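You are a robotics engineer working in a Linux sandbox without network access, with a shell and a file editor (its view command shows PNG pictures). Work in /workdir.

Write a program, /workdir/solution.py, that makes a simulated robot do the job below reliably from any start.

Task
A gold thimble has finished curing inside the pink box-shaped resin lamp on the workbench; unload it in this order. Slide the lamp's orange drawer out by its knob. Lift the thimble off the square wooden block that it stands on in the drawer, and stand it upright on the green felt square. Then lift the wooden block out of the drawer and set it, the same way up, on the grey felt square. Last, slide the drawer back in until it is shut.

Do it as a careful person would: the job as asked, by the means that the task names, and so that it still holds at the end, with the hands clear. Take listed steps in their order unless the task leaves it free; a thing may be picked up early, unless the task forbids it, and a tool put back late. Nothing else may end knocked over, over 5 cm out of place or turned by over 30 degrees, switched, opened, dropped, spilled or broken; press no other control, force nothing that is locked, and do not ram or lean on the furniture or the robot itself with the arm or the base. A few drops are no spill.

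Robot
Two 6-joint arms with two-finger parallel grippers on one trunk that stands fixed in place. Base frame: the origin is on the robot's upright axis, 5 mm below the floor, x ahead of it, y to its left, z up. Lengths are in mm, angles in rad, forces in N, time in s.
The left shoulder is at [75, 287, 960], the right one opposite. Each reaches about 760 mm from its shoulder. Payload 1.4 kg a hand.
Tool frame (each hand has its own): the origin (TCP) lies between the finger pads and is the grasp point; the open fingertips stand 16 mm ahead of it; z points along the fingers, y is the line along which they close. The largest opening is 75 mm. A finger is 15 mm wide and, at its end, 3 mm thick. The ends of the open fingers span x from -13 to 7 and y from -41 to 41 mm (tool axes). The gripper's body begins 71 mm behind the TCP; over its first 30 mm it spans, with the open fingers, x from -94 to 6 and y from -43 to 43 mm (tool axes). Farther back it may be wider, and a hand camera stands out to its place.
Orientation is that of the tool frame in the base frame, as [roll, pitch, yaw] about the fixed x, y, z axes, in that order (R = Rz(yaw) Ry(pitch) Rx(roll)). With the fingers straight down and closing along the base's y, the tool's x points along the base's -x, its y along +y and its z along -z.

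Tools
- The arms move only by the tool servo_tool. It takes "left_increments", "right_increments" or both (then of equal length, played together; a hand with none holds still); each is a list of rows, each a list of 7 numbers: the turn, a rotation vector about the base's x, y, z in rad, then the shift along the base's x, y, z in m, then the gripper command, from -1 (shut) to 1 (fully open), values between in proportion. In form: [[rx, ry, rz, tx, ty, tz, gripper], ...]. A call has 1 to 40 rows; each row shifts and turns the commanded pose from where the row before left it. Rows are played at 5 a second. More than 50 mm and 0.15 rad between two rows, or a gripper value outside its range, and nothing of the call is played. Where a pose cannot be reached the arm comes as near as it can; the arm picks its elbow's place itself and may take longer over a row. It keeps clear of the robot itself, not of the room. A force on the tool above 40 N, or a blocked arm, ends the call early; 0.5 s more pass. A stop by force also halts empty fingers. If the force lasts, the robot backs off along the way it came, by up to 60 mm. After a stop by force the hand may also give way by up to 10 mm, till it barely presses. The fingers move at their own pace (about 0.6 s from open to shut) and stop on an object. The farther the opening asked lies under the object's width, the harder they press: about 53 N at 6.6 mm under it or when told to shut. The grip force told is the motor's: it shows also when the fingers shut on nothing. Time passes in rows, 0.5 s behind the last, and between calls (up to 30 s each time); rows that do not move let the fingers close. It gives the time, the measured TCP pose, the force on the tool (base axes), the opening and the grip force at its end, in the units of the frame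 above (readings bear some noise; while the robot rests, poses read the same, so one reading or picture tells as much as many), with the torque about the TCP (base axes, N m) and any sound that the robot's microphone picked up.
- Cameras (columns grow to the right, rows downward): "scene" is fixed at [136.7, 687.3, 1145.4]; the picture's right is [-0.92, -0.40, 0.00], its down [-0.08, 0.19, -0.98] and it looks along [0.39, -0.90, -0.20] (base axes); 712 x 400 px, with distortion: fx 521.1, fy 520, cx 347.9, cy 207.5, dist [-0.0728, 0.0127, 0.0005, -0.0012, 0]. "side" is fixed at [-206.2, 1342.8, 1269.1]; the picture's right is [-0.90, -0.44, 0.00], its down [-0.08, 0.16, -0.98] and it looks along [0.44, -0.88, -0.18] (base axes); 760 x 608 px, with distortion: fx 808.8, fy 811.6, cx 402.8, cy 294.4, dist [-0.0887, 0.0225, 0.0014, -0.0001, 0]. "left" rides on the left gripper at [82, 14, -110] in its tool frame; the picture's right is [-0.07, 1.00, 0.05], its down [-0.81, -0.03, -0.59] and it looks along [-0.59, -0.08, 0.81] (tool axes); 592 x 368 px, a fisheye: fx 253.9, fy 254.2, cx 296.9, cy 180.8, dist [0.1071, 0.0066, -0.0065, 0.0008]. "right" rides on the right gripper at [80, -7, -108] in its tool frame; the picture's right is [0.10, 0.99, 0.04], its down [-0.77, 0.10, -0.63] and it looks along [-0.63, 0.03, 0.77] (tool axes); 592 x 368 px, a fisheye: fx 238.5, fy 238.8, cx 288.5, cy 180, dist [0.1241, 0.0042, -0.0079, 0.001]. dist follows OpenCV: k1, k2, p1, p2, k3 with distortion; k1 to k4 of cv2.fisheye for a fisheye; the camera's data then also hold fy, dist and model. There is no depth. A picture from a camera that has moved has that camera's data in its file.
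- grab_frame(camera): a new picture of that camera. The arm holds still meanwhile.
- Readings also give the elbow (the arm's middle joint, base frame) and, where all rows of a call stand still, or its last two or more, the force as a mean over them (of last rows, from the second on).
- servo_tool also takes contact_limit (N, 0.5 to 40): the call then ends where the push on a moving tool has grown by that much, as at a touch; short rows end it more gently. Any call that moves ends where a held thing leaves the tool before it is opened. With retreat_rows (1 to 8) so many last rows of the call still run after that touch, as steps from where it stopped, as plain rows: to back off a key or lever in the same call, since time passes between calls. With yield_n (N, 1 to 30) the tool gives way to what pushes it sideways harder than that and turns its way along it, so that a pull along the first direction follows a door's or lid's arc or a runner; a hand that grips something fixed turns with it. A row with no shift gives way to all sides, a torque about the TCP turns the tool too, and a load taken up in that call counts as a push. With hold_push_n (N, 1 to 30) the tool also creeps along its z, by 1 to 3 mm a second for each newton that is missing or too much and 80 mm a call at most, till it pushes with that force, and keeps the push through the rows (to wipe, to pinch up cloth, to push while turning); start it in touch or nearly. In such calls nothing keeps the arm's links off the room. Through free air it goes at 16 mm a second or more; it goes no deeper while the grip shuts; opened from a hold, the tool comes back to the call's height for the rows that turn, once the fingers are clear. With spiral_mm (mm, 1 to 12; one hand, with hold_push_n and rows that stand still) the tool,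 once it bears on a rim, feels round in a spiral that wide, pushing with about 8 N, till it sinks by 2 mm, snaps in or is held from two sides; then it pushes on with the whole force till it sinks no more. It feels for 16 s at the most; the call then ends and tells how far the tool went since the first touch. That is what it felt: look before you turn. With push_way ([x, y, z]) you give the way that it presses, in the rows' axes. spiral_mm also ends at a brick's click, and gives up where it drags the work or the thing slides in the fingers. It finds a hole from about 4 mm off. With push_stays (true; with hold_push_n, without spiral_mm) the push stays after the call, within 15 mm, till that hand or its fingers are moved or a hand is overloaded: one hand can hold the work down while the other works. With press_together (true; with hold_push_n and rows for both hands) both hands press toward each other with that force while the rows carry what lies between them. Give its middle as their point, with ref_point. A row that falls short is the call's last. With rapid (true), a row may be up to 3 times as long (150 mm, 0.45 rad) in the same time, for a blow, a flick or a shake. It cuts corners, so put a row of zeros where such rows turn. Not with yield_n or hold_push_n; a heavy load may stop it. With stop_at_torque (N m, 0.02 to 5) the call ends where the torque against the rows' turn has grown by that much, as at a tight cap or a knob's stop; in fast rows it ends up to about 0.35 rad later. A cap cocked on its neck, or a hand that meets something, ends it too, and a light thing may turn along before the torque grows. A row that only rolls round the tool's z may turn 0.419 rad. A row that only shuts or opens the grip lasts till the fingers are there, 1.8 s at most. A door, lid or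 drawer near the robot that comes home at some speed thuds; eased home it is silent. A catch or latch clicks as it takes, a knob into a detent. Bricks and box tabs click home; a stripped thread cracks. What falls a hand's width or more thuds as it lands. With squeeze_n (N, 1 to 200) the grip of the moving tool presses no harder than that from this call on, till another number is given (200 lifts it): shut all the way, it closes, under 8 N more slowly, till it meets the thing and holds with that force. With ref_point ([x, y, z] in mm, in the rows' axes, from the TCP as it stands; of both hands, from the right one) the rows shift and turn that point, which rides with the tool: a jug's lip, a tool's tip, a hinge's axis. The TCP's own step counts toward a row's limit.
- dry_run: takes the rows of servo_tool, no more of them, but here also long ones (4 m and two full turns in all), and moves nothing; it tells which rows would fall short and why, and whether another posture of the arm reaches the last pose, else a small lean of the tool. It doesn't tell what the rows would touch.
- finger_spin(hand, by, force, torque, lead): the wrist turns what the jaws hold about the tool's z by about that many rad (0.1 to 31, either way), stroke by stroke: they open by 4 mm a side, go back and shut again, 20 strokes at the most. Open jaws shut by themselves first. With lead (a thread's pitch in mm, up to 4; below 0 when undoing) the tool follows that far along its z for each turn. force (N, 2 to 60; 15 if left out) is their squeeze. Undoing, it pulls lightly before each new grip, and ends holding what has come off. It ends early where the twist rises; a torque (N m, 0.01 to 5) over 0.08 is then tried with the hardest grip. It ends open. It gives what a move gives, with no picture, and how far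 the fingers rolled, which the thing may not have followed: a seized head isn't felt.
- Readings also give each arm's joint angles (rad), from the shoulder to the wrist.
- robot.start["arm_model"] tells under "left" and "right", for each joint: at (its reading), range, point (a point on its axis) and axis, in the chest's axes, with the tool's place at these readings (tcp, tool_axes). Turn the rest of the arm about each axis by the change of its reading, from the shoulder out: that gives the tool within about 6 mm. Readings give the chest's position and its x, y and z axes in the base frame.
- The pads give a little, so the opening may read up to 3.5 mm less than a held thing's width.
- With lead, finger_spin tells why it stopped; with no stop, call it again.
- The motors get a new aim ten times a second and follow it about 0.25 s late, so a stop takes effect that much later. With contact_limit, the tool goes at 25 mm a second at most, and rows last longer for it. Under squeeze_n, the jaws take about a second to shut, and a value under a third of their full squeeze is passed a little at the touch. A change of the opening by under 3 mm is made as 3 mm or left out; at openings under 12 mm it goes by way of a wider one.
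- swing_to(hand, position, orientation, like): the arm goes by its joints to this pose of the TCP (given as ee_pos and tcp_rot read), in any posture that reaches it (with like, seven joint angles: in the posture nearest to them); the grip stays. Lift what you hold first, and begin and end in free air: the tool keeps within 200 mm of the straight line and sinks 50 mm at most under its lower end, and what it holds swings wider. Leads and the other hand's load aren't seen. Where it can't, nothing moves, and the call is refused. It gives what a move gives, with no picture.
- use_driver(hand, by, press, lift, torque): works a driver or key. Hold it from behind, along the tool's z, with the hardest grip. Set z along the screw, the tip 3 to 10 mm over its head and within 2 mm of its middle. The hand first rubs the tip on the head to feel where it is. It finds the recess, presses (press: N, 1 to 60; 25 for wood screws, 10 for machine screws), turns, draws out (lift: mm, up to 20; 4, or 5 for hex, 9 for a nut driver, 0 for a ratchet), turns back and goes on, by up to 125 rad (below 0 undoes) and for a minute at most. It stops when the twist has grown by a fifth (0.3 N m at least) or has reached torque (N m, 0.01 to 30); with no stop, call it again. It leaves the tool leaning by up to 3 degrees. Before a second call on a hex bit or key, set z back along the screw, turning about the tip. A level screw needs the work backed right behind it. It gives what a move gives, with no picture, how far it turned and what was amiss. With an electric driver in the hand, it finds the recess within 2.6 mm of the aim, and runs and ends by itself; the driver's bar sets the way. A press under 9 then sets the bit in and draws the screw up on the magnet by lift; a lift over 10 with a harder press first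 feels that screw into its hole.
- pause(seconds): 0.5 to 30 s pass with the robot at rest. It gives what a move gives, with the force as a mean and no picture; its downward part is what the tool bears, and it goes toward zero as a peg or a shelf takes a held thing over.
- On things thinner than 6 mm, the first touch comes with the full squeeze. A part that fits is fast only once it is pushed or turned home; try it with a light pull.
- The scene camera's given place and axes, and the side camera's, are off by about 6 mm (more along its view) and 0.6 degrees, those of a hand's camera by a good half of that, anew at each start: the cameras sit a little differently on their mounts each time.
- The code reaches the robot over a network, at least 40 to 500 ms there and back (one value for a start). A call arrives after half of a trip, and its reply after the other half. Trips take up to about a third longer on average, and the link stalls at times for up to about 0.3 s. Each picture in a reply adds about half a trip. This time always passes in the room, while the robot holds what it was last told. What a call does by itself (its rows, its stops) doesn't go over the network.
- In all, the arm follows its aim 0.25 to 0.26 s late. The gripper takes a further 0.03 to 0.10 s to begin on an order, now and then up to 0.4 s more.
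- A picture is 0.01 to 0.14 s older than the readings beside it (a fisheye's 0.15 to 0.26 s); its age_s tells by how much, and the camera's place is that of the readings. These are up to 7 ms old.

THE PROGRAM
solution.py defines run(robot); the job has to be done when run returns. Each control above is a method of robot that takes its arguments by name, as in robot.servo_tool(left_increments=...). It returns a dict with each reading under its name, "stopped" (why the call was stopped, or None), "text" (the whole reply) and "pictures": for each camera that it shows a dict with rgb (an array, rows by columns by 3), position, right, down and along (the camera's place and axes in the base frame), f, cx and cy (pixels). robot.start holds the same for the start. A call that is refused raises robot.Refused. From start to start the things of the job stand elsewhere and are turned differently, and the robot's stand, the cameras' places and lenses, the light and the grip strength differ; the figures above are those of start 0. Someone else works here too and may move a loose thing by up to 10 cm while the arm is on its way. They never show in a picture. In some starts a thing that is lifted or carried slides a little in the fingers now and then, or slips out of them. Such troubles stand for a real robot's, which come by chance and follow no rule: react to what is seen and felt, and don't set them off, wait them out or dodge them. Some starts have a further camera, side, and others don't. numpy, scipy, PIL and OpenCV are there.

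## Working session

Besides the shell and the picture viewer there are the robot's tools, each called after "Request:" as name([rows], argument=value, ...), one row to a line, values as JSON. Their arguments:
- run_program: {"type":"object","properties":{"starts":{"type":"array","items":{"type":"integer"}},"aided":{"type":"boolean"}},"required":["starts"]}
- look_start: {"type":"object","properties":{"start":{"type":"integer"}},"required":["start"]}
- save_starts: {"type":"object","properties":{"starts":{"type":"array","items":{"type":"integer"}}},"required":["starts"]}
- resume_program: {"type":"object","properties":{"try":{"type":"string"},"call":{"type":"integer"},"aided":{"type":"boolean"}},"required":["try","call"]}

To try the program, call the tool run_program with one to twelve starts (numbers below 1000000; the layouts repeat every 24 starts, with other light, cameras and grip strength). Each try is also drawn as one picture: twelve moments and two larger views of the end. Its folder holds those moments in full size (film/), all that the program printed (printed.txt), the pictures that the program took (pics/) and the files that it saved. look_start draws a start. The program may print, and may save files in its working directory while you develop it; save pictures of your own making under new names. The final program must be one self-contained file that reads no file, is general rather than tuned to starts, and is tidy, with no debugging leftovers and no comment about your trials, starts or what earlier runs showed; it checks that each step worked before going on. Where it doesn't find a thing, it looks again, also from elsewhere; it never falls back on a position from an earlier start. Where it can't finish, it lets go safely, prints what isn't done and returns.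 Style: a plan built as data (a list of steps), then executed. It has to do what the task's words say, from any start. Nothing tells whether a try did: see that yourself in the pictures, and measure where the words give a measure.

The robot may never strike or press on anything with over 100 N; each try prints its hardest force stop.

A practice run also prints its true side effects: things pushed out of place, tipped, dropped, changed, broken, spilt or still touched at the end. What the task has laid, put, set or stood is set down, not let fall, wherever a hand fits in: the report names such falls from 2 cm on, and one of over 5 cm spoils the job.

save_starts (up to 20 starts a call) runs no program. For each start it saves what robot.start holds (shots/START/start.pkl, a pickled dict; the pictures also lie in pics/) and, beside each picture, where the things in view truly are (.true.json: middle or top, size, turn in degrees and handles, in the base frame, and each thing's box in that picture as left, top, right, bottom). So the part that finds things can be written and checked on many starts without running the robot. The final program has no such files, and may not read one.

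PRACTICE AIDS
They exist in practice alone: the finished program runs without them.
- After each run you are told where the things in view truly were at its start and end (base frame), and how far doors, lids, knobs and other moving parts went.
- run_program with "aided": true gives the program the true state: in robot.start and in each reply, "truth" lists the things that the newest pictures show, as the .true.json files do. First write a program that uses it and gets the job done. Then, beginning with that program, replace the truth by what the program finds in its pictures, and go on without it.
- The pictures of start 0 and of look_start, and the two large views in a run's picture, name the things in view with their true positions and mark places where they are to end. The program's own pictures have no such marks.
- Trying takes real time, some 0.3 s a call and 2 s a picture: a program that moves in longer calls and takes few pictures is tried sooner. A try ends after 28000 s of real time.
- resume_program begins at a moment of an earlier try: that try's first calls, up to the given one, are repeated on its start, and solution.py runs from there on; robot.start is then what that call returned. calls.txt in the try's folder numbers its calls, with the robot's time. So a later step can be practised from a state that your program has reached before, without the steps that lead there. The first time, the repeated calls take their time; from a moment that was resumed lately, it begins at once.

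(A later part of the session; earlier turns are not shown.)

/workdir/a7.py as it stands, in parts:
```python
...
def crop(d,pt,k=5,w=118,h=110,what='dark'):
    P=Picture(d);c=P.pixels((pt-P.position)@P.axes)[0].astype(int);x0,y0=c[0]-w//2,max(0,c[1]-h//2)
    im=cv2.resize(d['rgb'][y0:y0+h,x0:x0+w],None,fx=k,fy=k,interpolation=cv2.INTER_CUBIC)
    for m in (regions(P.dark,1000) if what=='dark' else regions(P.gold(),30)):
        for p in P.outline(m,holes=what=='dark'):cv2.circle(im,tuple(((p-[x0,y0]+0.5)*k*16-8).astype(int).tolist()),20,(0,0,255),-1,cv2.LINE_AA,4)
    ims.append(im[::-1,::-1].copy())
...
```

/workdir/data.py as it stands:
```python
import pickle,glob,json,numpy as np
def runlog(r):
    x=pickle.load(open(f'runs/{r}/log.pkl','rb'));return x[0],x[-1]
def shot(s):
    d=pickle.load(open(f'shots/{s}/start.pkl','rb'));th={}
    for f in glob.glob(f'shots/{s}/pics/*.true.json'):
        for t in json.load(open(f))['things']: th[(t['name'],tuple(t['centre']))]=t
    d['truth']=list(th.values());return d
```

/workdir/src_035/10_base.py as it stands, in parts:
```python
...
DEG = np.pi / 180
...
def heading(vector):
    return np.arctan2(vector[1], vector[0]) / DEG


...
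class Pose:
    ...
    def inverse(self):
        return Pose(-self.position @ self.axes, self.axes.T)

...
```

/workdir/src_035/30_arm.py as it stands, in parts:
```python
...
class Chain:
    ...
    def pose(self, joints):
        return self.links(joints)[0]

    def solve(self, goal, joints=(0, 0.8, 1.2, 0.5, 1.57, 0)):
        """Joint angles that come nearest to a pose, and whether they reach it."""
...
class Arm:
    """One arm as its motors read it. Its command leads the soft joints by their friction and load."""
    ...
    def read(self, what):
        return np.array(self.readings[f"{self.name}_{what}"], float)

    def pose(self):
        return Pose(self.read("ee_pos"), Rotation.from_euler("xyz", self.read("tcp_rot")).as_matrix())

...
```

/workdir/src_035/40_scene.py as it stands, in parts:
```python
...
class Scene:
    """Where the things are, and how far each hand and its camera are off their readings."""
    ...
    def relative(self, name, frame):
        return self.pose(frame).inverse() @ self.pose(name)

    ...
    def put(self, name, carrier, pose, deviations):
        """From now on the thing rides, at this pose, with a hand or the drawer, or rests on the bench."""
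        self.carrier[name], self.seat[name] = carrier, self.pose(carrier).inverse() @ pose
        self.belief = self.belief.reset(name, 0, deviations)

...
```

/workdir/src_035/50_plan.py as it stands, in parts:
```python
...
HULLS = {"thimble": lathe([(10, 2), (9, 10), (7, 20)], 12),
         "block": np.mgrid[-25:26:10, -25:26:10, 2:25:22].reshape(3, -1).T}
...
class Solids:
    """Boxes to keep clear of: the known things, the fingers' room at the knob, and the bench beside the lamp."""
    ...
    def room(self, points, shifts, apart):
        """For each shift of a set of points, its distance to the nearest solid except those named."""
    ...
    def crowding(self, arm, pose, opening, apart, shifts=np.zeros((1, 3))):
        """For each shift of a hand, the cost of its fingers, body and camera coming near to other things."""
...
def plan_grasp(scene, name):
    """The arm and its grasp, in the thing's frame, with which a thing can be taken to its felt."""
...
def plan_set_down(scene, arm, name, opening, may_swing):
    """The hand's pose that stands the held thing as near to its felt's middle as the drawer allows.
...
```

View /workdir/m2.png

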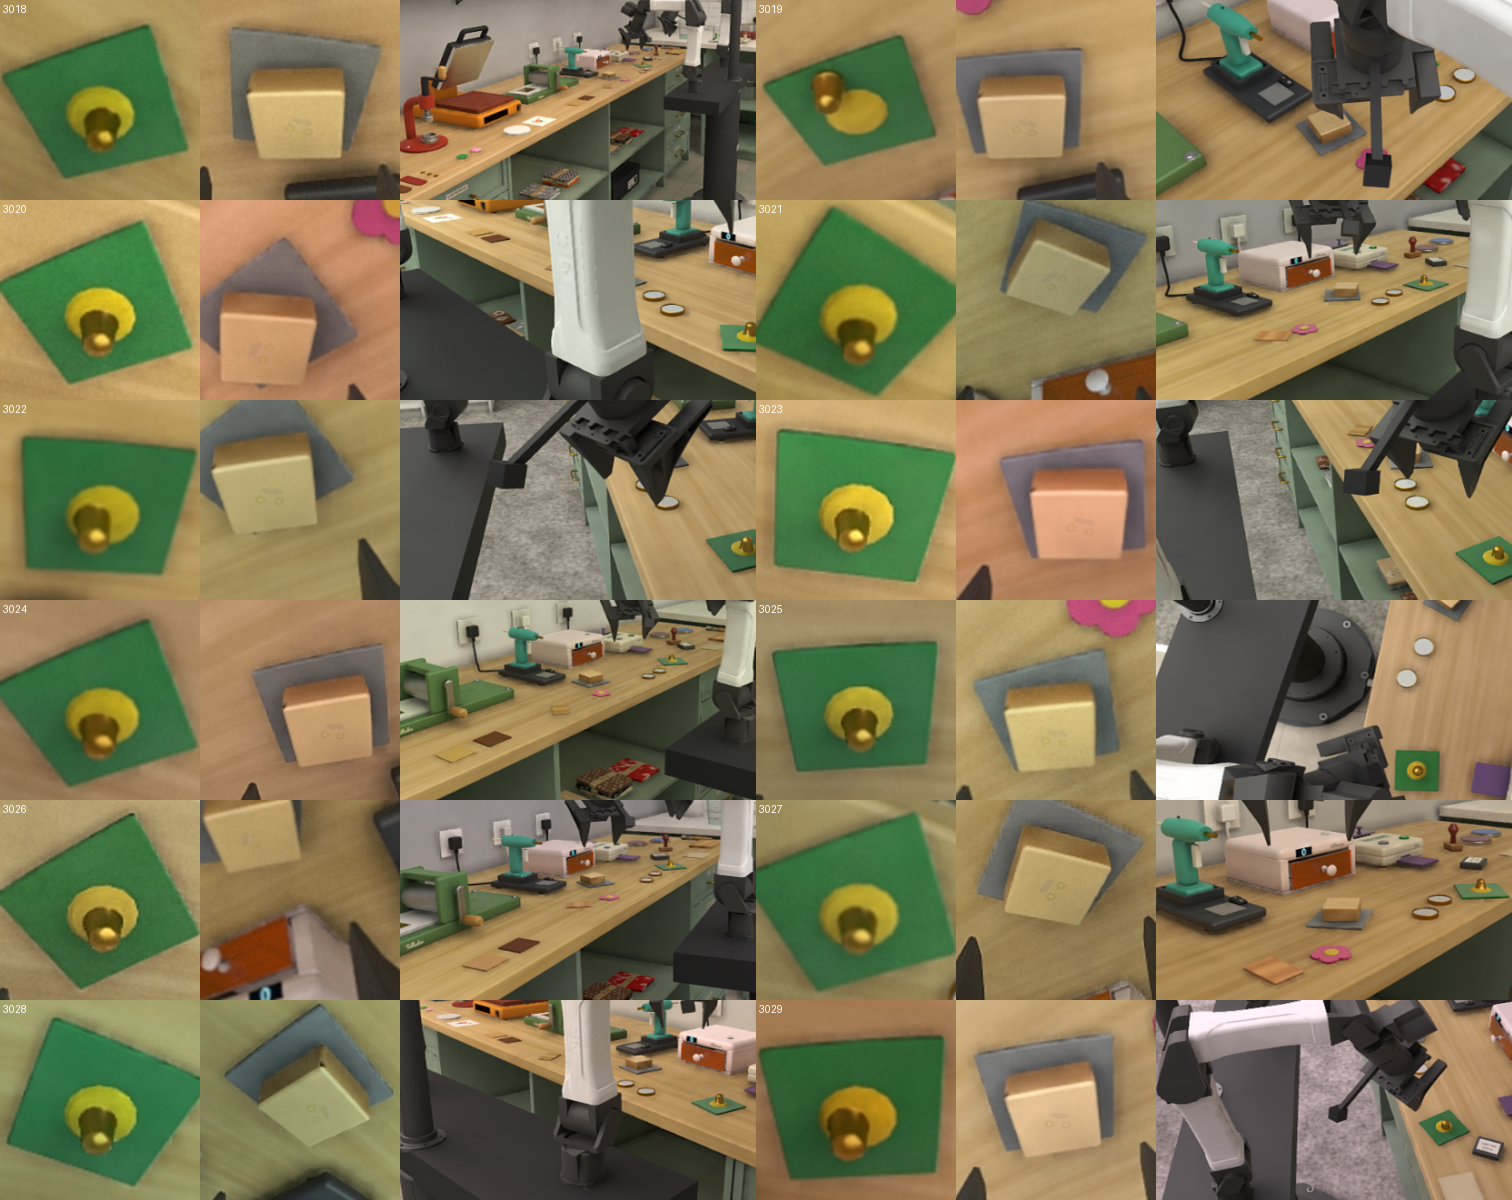

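View /workdir/m.png

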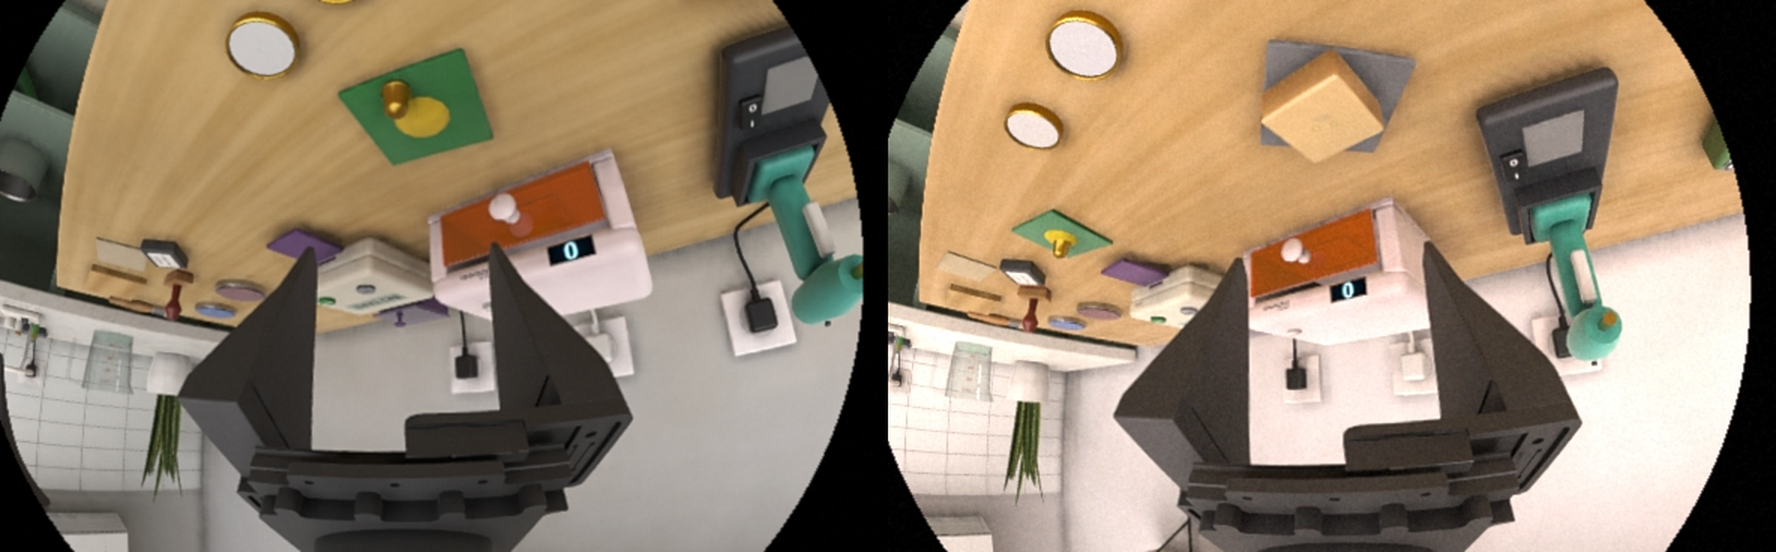

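View /workdir/runs/036_start3019/film.png

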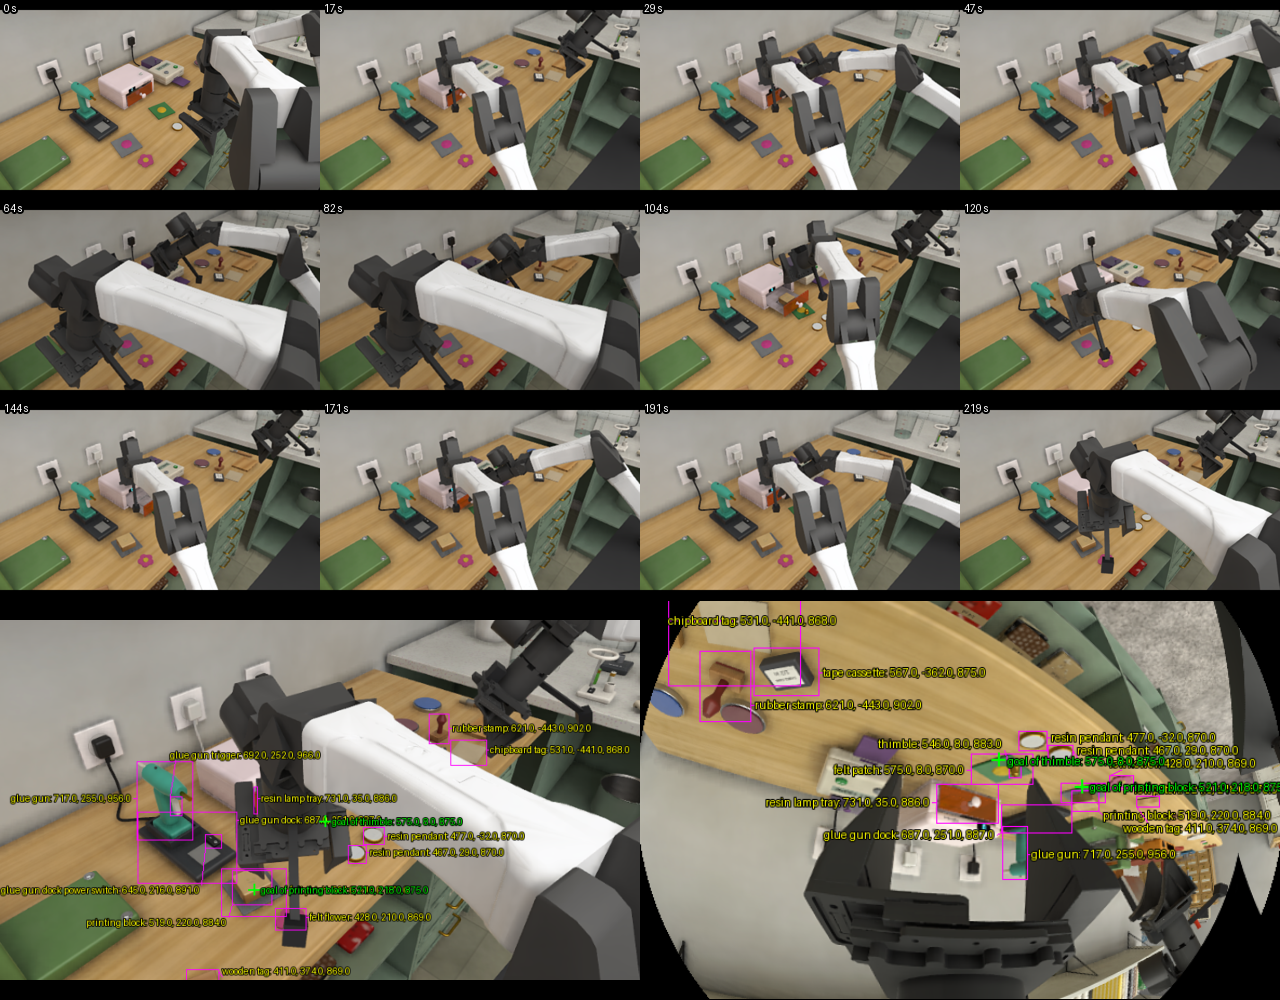

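```bash
cd /workdir; ls runs/036_start3019/pics/*.png | xargs -n1 basename | tr '\n' ' '; sed -n 1,12p runs/036_start3019/calls.txt | cut -c1-200; cat plantest.py | head -40
```

```text
000_left.png 000_right.png 000_scene.png 000_side.png 002_left.png 005_right.png 007_left.png 010_left.png 012_left.png 017_left.png 019_right.png 022_right.png 024_right.png 029_right.png 030_left.png 032_right.png 033_left.png 036_right.png 037_left.png 039_right.png 040_left.png 042_right.png 043_left.png 046_right.png 047_left.png 049_right.png 050_left.png 058_left.png 060_left.png 066_right.png 068_right.png 070_right.png 075_right.png 078_right.png 080_right.png 083_right.png 086_right.png 089_right.png 094_left.png 096_left.png 098_left.png 103_left.png 106_left.png 108_left.png 110_left.png 114_left.png 116_left.png 119_left.png 121_left.png 123_left.png 128_left.png 130_right.png 132_right.png 135_right.png 139_right.png 140_left.png 142_right.png 143_left.png 146_right.png 147_left.png 151_right.png 153_right.png 156_right.png 160_right.png 161_left.png 163_right.png 164_left.png 167_right.png 168_left.png 170_right.png 171_left.png 173_right.png 174_left.png 181_left.png 184_left.png 186_left.png 189_left.png 193_left.png 1 2.4 s servo_tool
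2 2.5 s grab_frame
3 6.1 s servo_tool
4 6.2 s grab_frame
5 10.0 s servo_tool
6 10.1 s grab_frame
7 11.9 s servo_tool
8 12.0 s grab_frame
9 13.1 s servo_tool
10 13.2 s grab_frame
11 14.5 s servo_tool
12 15.3 s servo_tool
import sys,time
from data import *
for f in sorted(glob.glob('src/[1-5]*.py')):exec(compile(open(f).read(),f,'exec'))
np.set_printoptions(linewidth=220,suppress=True,precision=0)
class R:pass
_f=cheapest
def cheapest(o,w):
    o=list(o);global COST;COST=1e9;c={id(x[1:][-1]) if not isinstance(x[-1],int) else tuple(x[1:]):x[0] for x in o}
    def w2(*a):
        global COST;r=w(*a);COST=min(COST,r[0]+c[id(a[-1]) if not isinstance(a[-1],int) else a]);return r
    return _f(o,w2)
pit=lambda p:'%.0f/%.0f'%(np.arccos(-p.axes[2,2])/DEG,heading(p.axes[:,2]))
for s in range(24):
    st=shot(s);r=R();r.start=st;arms={n:Arm(r,n,dict(st)) for n in('left','right')};S=Scene(r,arms);T=st['truth'];t0=time.time()
    tr=[t for t in T if t['name']=='resin lamp tray'][0];k=tr['handles'][0];B=S.belief
    B.mean[B.slots['lamp']]=k[0],k[1],heading(-np.array(tr['axis']));B.mean[B.slots['bench']]=k[2]-35;B.mean[B.slots['slide']]=88 if s in(9,16,17,19,21) else 102
    for n,f in zip(('green felt','grey felt'),sorted([t for t in T if t['name']=='felt patch'],key=lambda t:t['centre'][1])):B.mean[B.slots[n]]=*f['centre'][:2],f['yaw']
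    B.mean[B.slots['slide']]=plan_opening(S,FELTS)
    out=[s,'%.0f'%S.slide,pit(plan_rest(S,arms['left']))]
    try:
      for n,f,w in(('thimble','green felt',30),('block','grey felt',63)):
        a,g=plan_grasp(S,n);h=S.pose(n)@g;out+=['|',n[:3],a.name[0],pit(g),'cr%.0f'%Solids(S).crowding(a,h,GRIPS[n]['opening'],['thimble','block'])[0]]
        q=a.chain.solve(h)[0];a.joints=lambda q=q:q;S.put(n,a.name,S.pose(n),1)
        p=plan_set_down(S,a,n,w)@g.inverse();out+=['->',(p.position-S.pose(f).position)[:2],pit(p@g),'cr%.0f'%Solids(S).crowding(a,p@g,w,[n])[0],'c%.0f'%COST]
        S.put(n,'bench',p,1)
      g=None
      for o in(50,0):g=plan_knob_grasp(S,arms['right'],o,g);out+=['| knob',pit(g),'c%.0f'%COST,'cam%.0f'%(g@arms['right'].camera_place)[2]];S.belief.mean[B.slots['slide']]=o
    except Failed as e:out+=[e]
    print(*out,'%.1fs'%(time.time()-t0))
```

```bash
cd /workdir && python - <<'E'
from PIL import Image,ImageDraw
d='/workdir/runs/036_start3019/pics/'
ns=['080_right','083_right','086_right','089_right','130_right','132_right','135_right','139_right','151_right']
M=Image.new('RGB',(3*540,3*360))
for i,n in enumerate(ns):
    t=Image.open(d+n+'.png').convert('RGB').crop((116,20,476,260)).resize((540,360),Image.LANCZOS);ImageDraw.Draw(t).text((3,3),n,fill='white');M.paste(t,(540*(i%3),360*(i//3)))
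M.save('/workdir/m.png')
E
```

```text
(no output)
```

View /workdir/m.png

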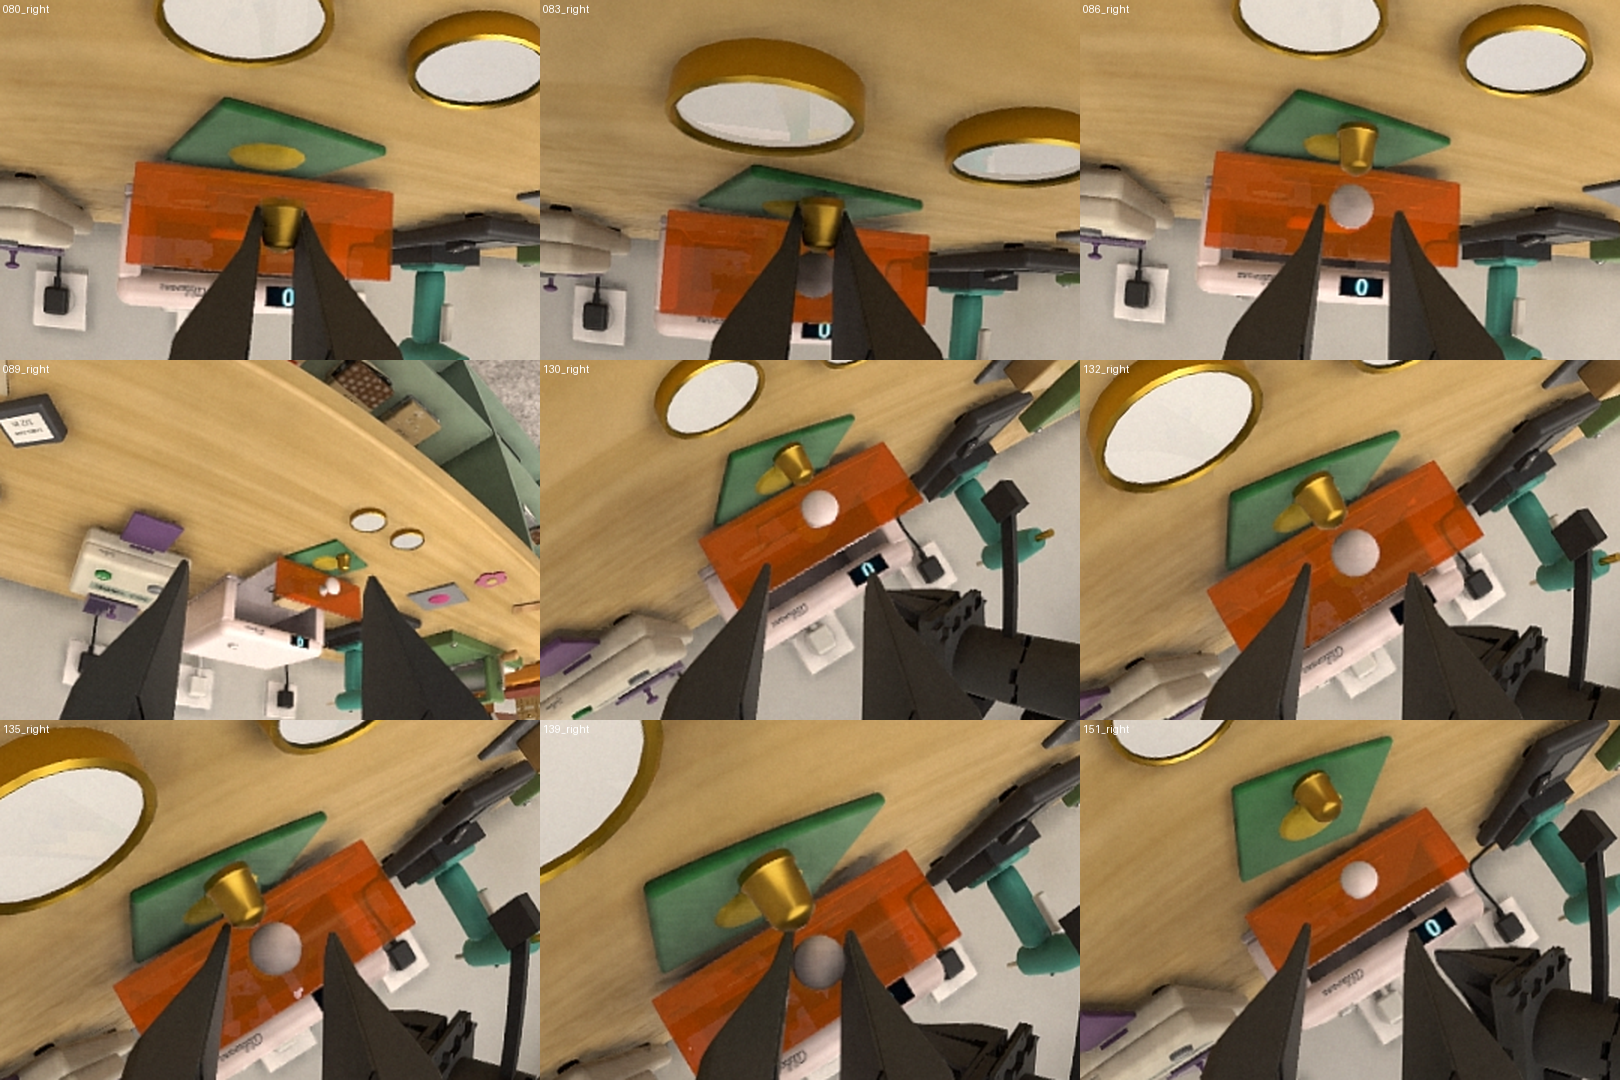

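```bash
cd /workdir && cat > pt2.py <<'E'
import sys,time
from data import *
for f in sorted(glob.glob('src/[1-5]*.py')):exec(compile(open(f).read(),f,'exec'))
np.set_printoptions(linewidth=220,suppress=True,precision=1)
class R:pass
pit=lambda p:'%.0f/%.0f'%(np.arccos(-p.axes[2,2])/DEG,heading(p.axes[:,2]))
for s in (19,16,9,17):
  for slide in (84,88,91,94):
    st=shot(s);r=R();r.start=st;arms={n:Arm(r,n,dict(st)) for n in('left','right')};S=Scene(r,arms);T=st['truth']
    tr=[t for t in T if t['name']=='resin lamp tray'][0];k=tr['handles'][0];B=S.belief
    B.mean[B.slots['lamp']]=k[0],k[1],heading(-np.array(tr['axis']));B.mean[B.slots['bench']]=k[2]-35
    for n,f in zip(('green felt','grey felt'),sorted([t for t in T if t['name']=='felt patch'],key=lambda t:t['centre'][1])):B.mean[B.slots[n]]=*f['centre'][:2],f['yaw']
    B.mean[B.slots['slide']]=slide
    n,f='thimble','green felt'
    a,g=plan_grasp(S,n);h=S.pose(n)@g
    q=a.chain.solve(h)[0];a.joints=lambda q=q:q;S.put(n,a.name,S.pose(n),1)
    p=plan_set_down(S,a,n,30,True)@g.inverse();so=Solids(S)
    print(s,slide,'felt in drawer frame',S.relative(f,'drawer').position[:2],'thimble',(S.pose('drawer').inverse()@p.position)[:2],'on felt',(S.pose(f).inverse()@p.position)[:2],pit(p@g),'crowd %.0f'%so.crowding(a,p@g,30,[n])[0],'room %.1f'%so.room(p@HULLS[n],np.zeros((1,3)),[n,'bench'])[0])
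E
python pt2.py; for d in runs/*; do n=${d##*start}; [ $((n%24)) = 19 ] && echo $d; done
```

```text
19 84 felt in drawer frame [-5.6 -8.3] thimble [-24.4  -6. ] on felt [-18.6  -3.3] 46/0 crowd 0 room 10.9
19 88 felt in drawer frame [-1.6 -8.3] thimble [-23.4  -5.6] on felt [-21.5  -3.8] 46/0 crowd 0 room 10.0
19 91 felt in drawer frame [ 1.4 -8.3] thimble [-23.3  -5.3] on felt [-24.5  -4.3] 46/0 crowd 0 room 9.9
19 94 felt in drawer frame [ 4.4 -8.3] thimble [-23.3  -4.9] on felt [-27.5  -4.8] 43/0 crowd 0 room 9.9
16 84 felt in drawer frame [ -8.6 -34.6] thimble [-17.7 -34. ] on felt [-1.4  8.9] 48/28 crowd 0 room 6.2
16 88 felt in drawer frame [ -4.6 -34.6] thimble [-13.7 -42.5] on felt [-9.7  7.1] 48/28 crowd 0 room 6.9
16 91 felt in drawer frame [ -1.6 -34.6] thimble [-10.7 -42.5] on felt [-9.7  7.1] 48/43 crowd 0 room 5.7
16 94 felt in drawer frame [  1.4 -34.6] thimble [-10.  -44.5] on felt [-12.1   8.8] 45/43 crowd 0 room 6.5
9 84 felt in drawer frame [-22.1 -44.1] thimble [-22.1 -44.1] on felt [0. 0.] 45/24 crowd 0 room 13.1
9 88 felt in drawer frame [-18.1 -44.1] thimble [-18.1 -44.1] on felt [0. 0.] 45/24 crowd 0 room 10.5
9 91 felt in drawer frame [-15.1 -44.1] thimble [-15.1 -44.1] on felt [0. 0.] 45/24 crowd 0 room 8.6
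9 94 felt in drawer frame [-12.1 -44.1] thimble [-12.1 -44.1] on felt [0. 0.] 45/24 crowd 0 room 6.8
17 84 felt in drawer frame [-32.7 -21.4] thimble [-32.7 -21.4] on felt [ 0. -0.] 39/29 crowd 0 room 19.6
17 88 felt in drawer frame [-28.7 -21.4] thimble [-28.7 -21.4] on felt [ 0. -0.] 36/14 crowd 0 room 15.8
17 91 felt in drawer frame [-25.7 -21.4] thimble [-25.7 -21.4] on felt [-0. -0.] 36/-1 crowd 0 room 12.8
17 94 felt in drawer frame [-22.7 -21.4] thimble [-22.7 -21.4] on felt [-0. -0.] 36/-1 crowd 0 room 10.1
runs/008_start19
runs/013_start19
runs/019_start211
runs/026_start1027
runs/028_start2419
runs/036_start3019
```

Request:
run_program(starts=[48019,51001,52346,60123,71234,80417,90555,123456,234569,345681,456790,567904])

```text
start 48019: the program ran to its end; ended at 219 s after 150 calls; force stops 0; side effects: none; picture: runs/037_start48019/film.png
truly, at the start (base frame, mm): resin lamp tray middle [731.0, 35.0, 886.0], slid to 0.0 (shut 0.0, open 105.0); thimble middle [737.0, 35.0, 914.0], turned -83.0 degrees; felt patch middle [574.0, 8.0, 870.0], turned -10.0 degrees; printing block middle [737.0, 35.0, 892.0], turned -83.0 degrees; felt patch middle [521.0, 218.0, 870.0], turned -96.0 degrees; tape cassette middle [567.0, -362.0, 875.0], turned -48.0 degrees; chipboard tag middle [531.0, -441.0, 868.0], turned -75.0 degrees; felt flower middle [428.0, 210.0, 869.0], turned -82.0 degrees; rubber stamp middle [621.0, -443.0, 902.0], turned -89.0 degrees; resin pendant middle [477.0, -32.0, 870.0], turned -84.0 degrees; resin pendant middle [467.0, 29.0, 870.0], turned -132.0 degrees; sign board middle [558.0, -589.0, 873.0], turned -83.0 degrees; label printer print key middle [727.0, -222.0, 918.0], slid to -0.0 (shut 0.0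, open 3.0); ink pad middle [717.0, -416.0, 873.0], turned -135.0 degrees; wooden tag middle [411.0, 374.0, 869.0], turned -107.0 degrees; label printer text key middle [719.0, -153.0, 918.0], slid to -0.0 (shut 0.0, open 3.0)
truly, at the end (base frame, mm): resin lamp tray middle [733.0, 35.0, 886.0], slid to 0.0 (shut 0.0, open 105.0); thimble middle [555.0, 7.0, 883.0], turned -66.0 degrees; felt patch middle [574.0, 8.0, 870.0], turned -10.0 degrees; printing block middle [521.0, 218.0, 884.0], turned -98.0 degrees; felt patch middle [521.0, 218.0, 870.0], turned -96.0 degrees; felt flower middle [428.0, 210.0, 869.0], turned -82.0 degrees; wooden tag middle [411.0, 374.0, 869.0], turned -107.0 degrees; tape cassette middle [567.0, -362.0, 875.0], turned -48.0 degrees; resin pendant middle [477.0, -32.0, 870.0], turned -84.0 degrees; resin pendant middle [467.0, 29.0, 870.0], turned -132.0 degrees; chipboard tag middle [531.0, -441.0, 868.0], turned -75.0 degrees; glue gun dock power switch middle [645.0, 216.0, 891.0], turned to -10.0 degrees (shut -10.0, open 10.0); glue gun trigger middle [692.0, 252.0, 966.0], slid to -0.0 (shut 0.0, open 9.0); rubber stamp middle [621.0, -443.0, 902.0], turned -89.0 degrees; glue gun middle [717.0, 255.0, 956.0], turned -83.0 degrees; glue gun dock middle [687.0, 251.0, 887.0], turned -83.0 degrees
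truly, parts that move: resin lamp tray slides from 0 (shut) to 105 (open) mm: 0 at the start, 0 to 102.1 on the way, 0 at the end; label printer print key slides from 0 (shut) to 3 (open) mm: -0 at the start, -0 to -0 on the way, -0 at the end; label printer text key slides from 0 (shut) to 3 (open) mm: -0 at the start, -0 to -0 on the way, -0 at the end; glue gun dock power switch turns from -10 (shut) to 10 (open) degrees: -10 at the start, -10 to -10 on the way, -10 at the end; glue gun trigger slides from 0 (shut) to 9 (open) mm: -0 at the start, -0 to -0 on the way, -0 at the end; resin lamp start key slides from 0 (shut) to 3 (open) mm: -0 at the start, -0 to -0 on the way, -0 at the end
Done: find the lamp and the felts
Done: slide the drawer out
Done: stand the thimble on the green felt
Done: set the block on the grey felt
Done: see that the block does not overhang its felt
Done: slide the drawer shut
Done: see that the thimble still stands on its felt
Done: see that the block is still on its felt
Done: see that the block is the same way up

start 51001: the program ran to its end; ended at 185 s after 142 calls; force stops 0; side effects: none; picture: runs/037_start51001/film.png
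truly, at the start (base frame, mm): resin lamp tray middle [666.0, 16.0, 878.0], slid to 0.0 (shut 0.0, open 105.0); thimble middle [672.0, 16.0, 908.0], turned -85.0 degrees; felt patch middle [455.0, -229.0, 862.0], turned -167.0 degrees; printing block middle [672.0, 16.0, 884.0], turned -85.0 degrees; felt patch middle [424.0, 137.0, 862.0], turned 164.0 degrees; leather patch middle [343.0, 570.0, 861.0], turned -85.0 degrees; resin pendant middle [388.0, -54.0, 863.0], turned -68.0 degrees; resin pendant middle [402.0, 18.0, 863.0], turned -103.0 degrees; embosser crank middle [479.0, 572.0, 918.0], turned to 0.0 degrees (shut 0.0, open 1080.0); leather patch middle [335.0, 660.0, 861.0], turned -85.0 degrees; wooden tag middle [426.0, 284.0, 862.0], turned -141.0 degrees; felt flower middle [370.0, 205.0, 862.0], turned -88.0 degrees; embosser roller middle [573.0, 580.0, 933.0], turned to 0.0 degrees (shut 0.0, open 360.0); tape cassette middle [490.0, -343.0, 867.0], turned -54.0 degrees; embosser bed middle [566.0, 655.0, 895.0], slid to 0.0 (shut 0.0, open 200.0); chipboard tag middle [422.0, -433.0, 861.0], turned -96.0 degrees
truly, at the end (base frame, mm): resin lamp tray middle [666.0, 16.0, 878.0], slid to 0.0 (shut 0.0, open 105.0); thimble middle [456.0, -230.0, 876.0], turned -103.0 degrees; felt patch middle [455.0, -229.0, 862.0], turned -167.0 degrees; printing block middle [426.0, 138.0, 877.0], turned -113.0 degrees; felt patch middle [424.0, 137.0, 862.0], turned 164.0 degrees; felt flower middle [370.0, 205.0, 862.0], turned -88.0 degrees; wooden tag middle [426.0, 284.0, 862.0], turned -141.0 degrees; tape cassette middle [490.0, -343.0, 867.0], turned -54.0 degrees; resin pendant middle [388.0, -54.0, 863.0], turned -68.0 degrees; glue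 gun dock power switch middle [585.0, 200.0, 884.0], turned to -10.0 degrees (shut -10.0, open 10.0); chipboard tag middle [422.0, -433.0, 861.0], turned -96.0 degrees; glue gun trigger middle [633.0, 234.0, 959.0], slid to -0.0 (shut 0.0, open 9.0); resin pendant middle [402.0, 18.0, 863.0], turned -103.0 degrees; glue gun middle [658.0, 236.0, 948.0], turned -85.0 degrees; rubber stamp middle [527.0, -439.0, 894.0], turned -108.0 degrees; glue gun dock middle [628.0, 233.0, 879.0], turned -85.0 degrees
truly, parts that move: resin lamp tray slides from 0 (shut) to 105 (open) mm: 0 at the start, 0 to 103.7 on the way, 0 at the end; embosser crank turns from 0 (shut) to 1080 (open) degrees: 0 at the start, 0 to 0 on the way, 0 at the end; embosser roller turns from 0 (shut) to 360 (open) degrees: 0 at the start, 0 to 0 on the way, 0 at the end; embosser bed slides from 0 (shut) to 200 (open) mm: 0 at the start, 0 to 0 on the way, 0 at the end; glue gun dock power switch turns from -10 (shut) to 10 (open) degrees: -10 at the start, -10 to -10 on the way, -10 at the end; glue gun trigger slides from 0 (shut) to 9 (open) mm: -0 at the start, -0 to -0 on the way, -0 at the end; label printer print key slides from 0 (shut) to 3 (open) mm: -0 at the start, -0 to -0 on the way, -0 at the end; resin lamp start key slides from 0 (shut) to 3 (open) mm: -0 at the start, -0 to -0 on the way, -0 at the end
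Done: find the lamp and the felts
Done: slide the drawer out
Done: stand the thimble on the green felt
Done: set the block on the grey felt
Done: see that the block does not overhang its felt
Done: slide the drawer shut
Done: see that the thimble still stands on its felt
Done: see that the block is still on its felt
Done: see that the block is the same way up

start 52346: the program ran to its end; ended at 207 s after 152 calls; force stops 0; side effects: none; picture: runs/037_start52346/film.png
truly, at the start (base frame, mm): resin lamp tray middle [669.0, -110.0, 876.0], slid to 0.0 (shut 0.0, open 105.0); thimble middle [674.0, -111.0, 904.0], turned -95.0 degrees; felt patch middle [383.0, -257.0, 859.0], turned 39.0 degrees; printing block middle [674.0, -111.0, 882.0], turned -95.0 degrees; felt patch middle [520.0, 7.0, 859.0], turned 144.0 degrees; resin pendant middle [395.0, -140.0, 860.0], turned -41.0 degrees; felt flower middle [421.0, 135.0, 859.0], turned -96.0 degrees; resin pendant middle [392.0, -57.0, 860.0], turned -66.0 degrees; tape cassette middle [460.0, -375.0, 865.0], turned -143.0 degrees; wooden tag middle [462.0, 216.0, 859.0], turned -62.0 degrees; chipboard tag middle [353.0, -472.0, 858.0], turned -93.0 degrees; label printer text key middle [619.0, -292.0, 908.0], slid to -0.0 (shut 0.0, open 3.0); label printer print key middle [613.0, -361.0, 908.0], slid to -0.0 (shut 0.0, open 3.0); rubber stamp middle [487.0, -525.0, 892.0], turned -148.0 degrees; resin lamp start key middle [660.0, -160.0, 948.0], slid to -0.0 (shut 0.0, open 3.0); glue gun dock power switch middle [621.0, 85.0, 881.0], turned to -10.0 degrees (shut -10.0, open 10.0)
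truly, at the end (base frame, mm): resin lamp tray middle [670.0, -110.0, 876.0], slid to 0.0 (shut 0.0, open 105.0); thimble middle [384.0, -258.0, 873.0], turned -105.0 degrees; felt patch middle [383.0, -257.0, 859.0], turned 39.0 degrees; printing block middle [518.0, 10.0, 874.0], turned -29.0 degrees; felt patch middle [520.0, 7.0, 859.0], turned 144.0 degrees; wooden tag middle [462.0, 216.0, 859.0], turned -62.0 degrees; felt flower middle [421.0, 135.0, 859.0], turned -96.0 degrees; resin pendant middle [395.0, -140.0, 860.0], turned -41.0 degrees; tape cassette middle [460.0, -375.0, 865.0], turned -143.0 degrees; resin pendant middle [392.0, -57.0, 860.0], turned -66.0 degrees; chipboard tag middle [353.0, -472.0, 858.0], turned -93.0 degrees; label printer text key middle [619.0, -292.0, 908.0], slid to -0.0 (shut 0.0, open 3.0); label printer print key middle [613.0, -361.0, 908.0], slid to -0.0 (shut 0.0, open 3.0); glue gun dock power switch middle [621.0, 85.0, 881.0], turned to -10.0 degrees (shut -10.0, open 10.0); leather patch middle [445.0, 491.0, 859.0], turned -95.0 degrees; glue gun trigger middle [673.0, 110.0, 956.0], slid to -0.0 (shut 0.0, open 9.0)
truly, parts that move: resin lamp tray slides from 0 (shut) to 105 (open) mm: 0 at the start, 0 to 104.1 on the way, 0 at the end; label printer text key slides from 0 (shut) to 3 (open) mm: -0 at the start, -0 to -0 on the way, -0 at the end; label printer print key slides from 0 (shut) to 3 (open) mm: -0 at the start, -0 to -0 on the way, -0 at the end; resin lamp start key slides from 0 (shut) to 3 (open) mm: -0 at the start, -0 to -0 on the way, -0 at the end; glue gun dock power switch turns from -10 (shut) to 10 (open) degrees: -10 at the start, -10 to -10 on the way, -10 at the end; embosser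 crank turns from 0 (shut) to 1080 (open) degrees: 0 at the start, 0 to 0 on the way, 0 at the end; glue gun trigger slides from 0 (shut) to 9 (open) mm: -0 at the start, -0 to -0 on the way, -0 at the end
Done: find the lamp and the felts
Done: slide the drawer out
Done: stand the thimble on the green felt
Done: set the block on the grey felt
Done: see that the block does not overhang its felt
Done: slide the drawer shut
Done: see that the thimble still stands on its felt
Done: see that the block is still on its felt
Done: see that the block is the same way up

start 60123: the program ran to its end; ended at 181 s after 144 calls; force stops 0; side effects: none; picture: runs/037_start60123/film.png
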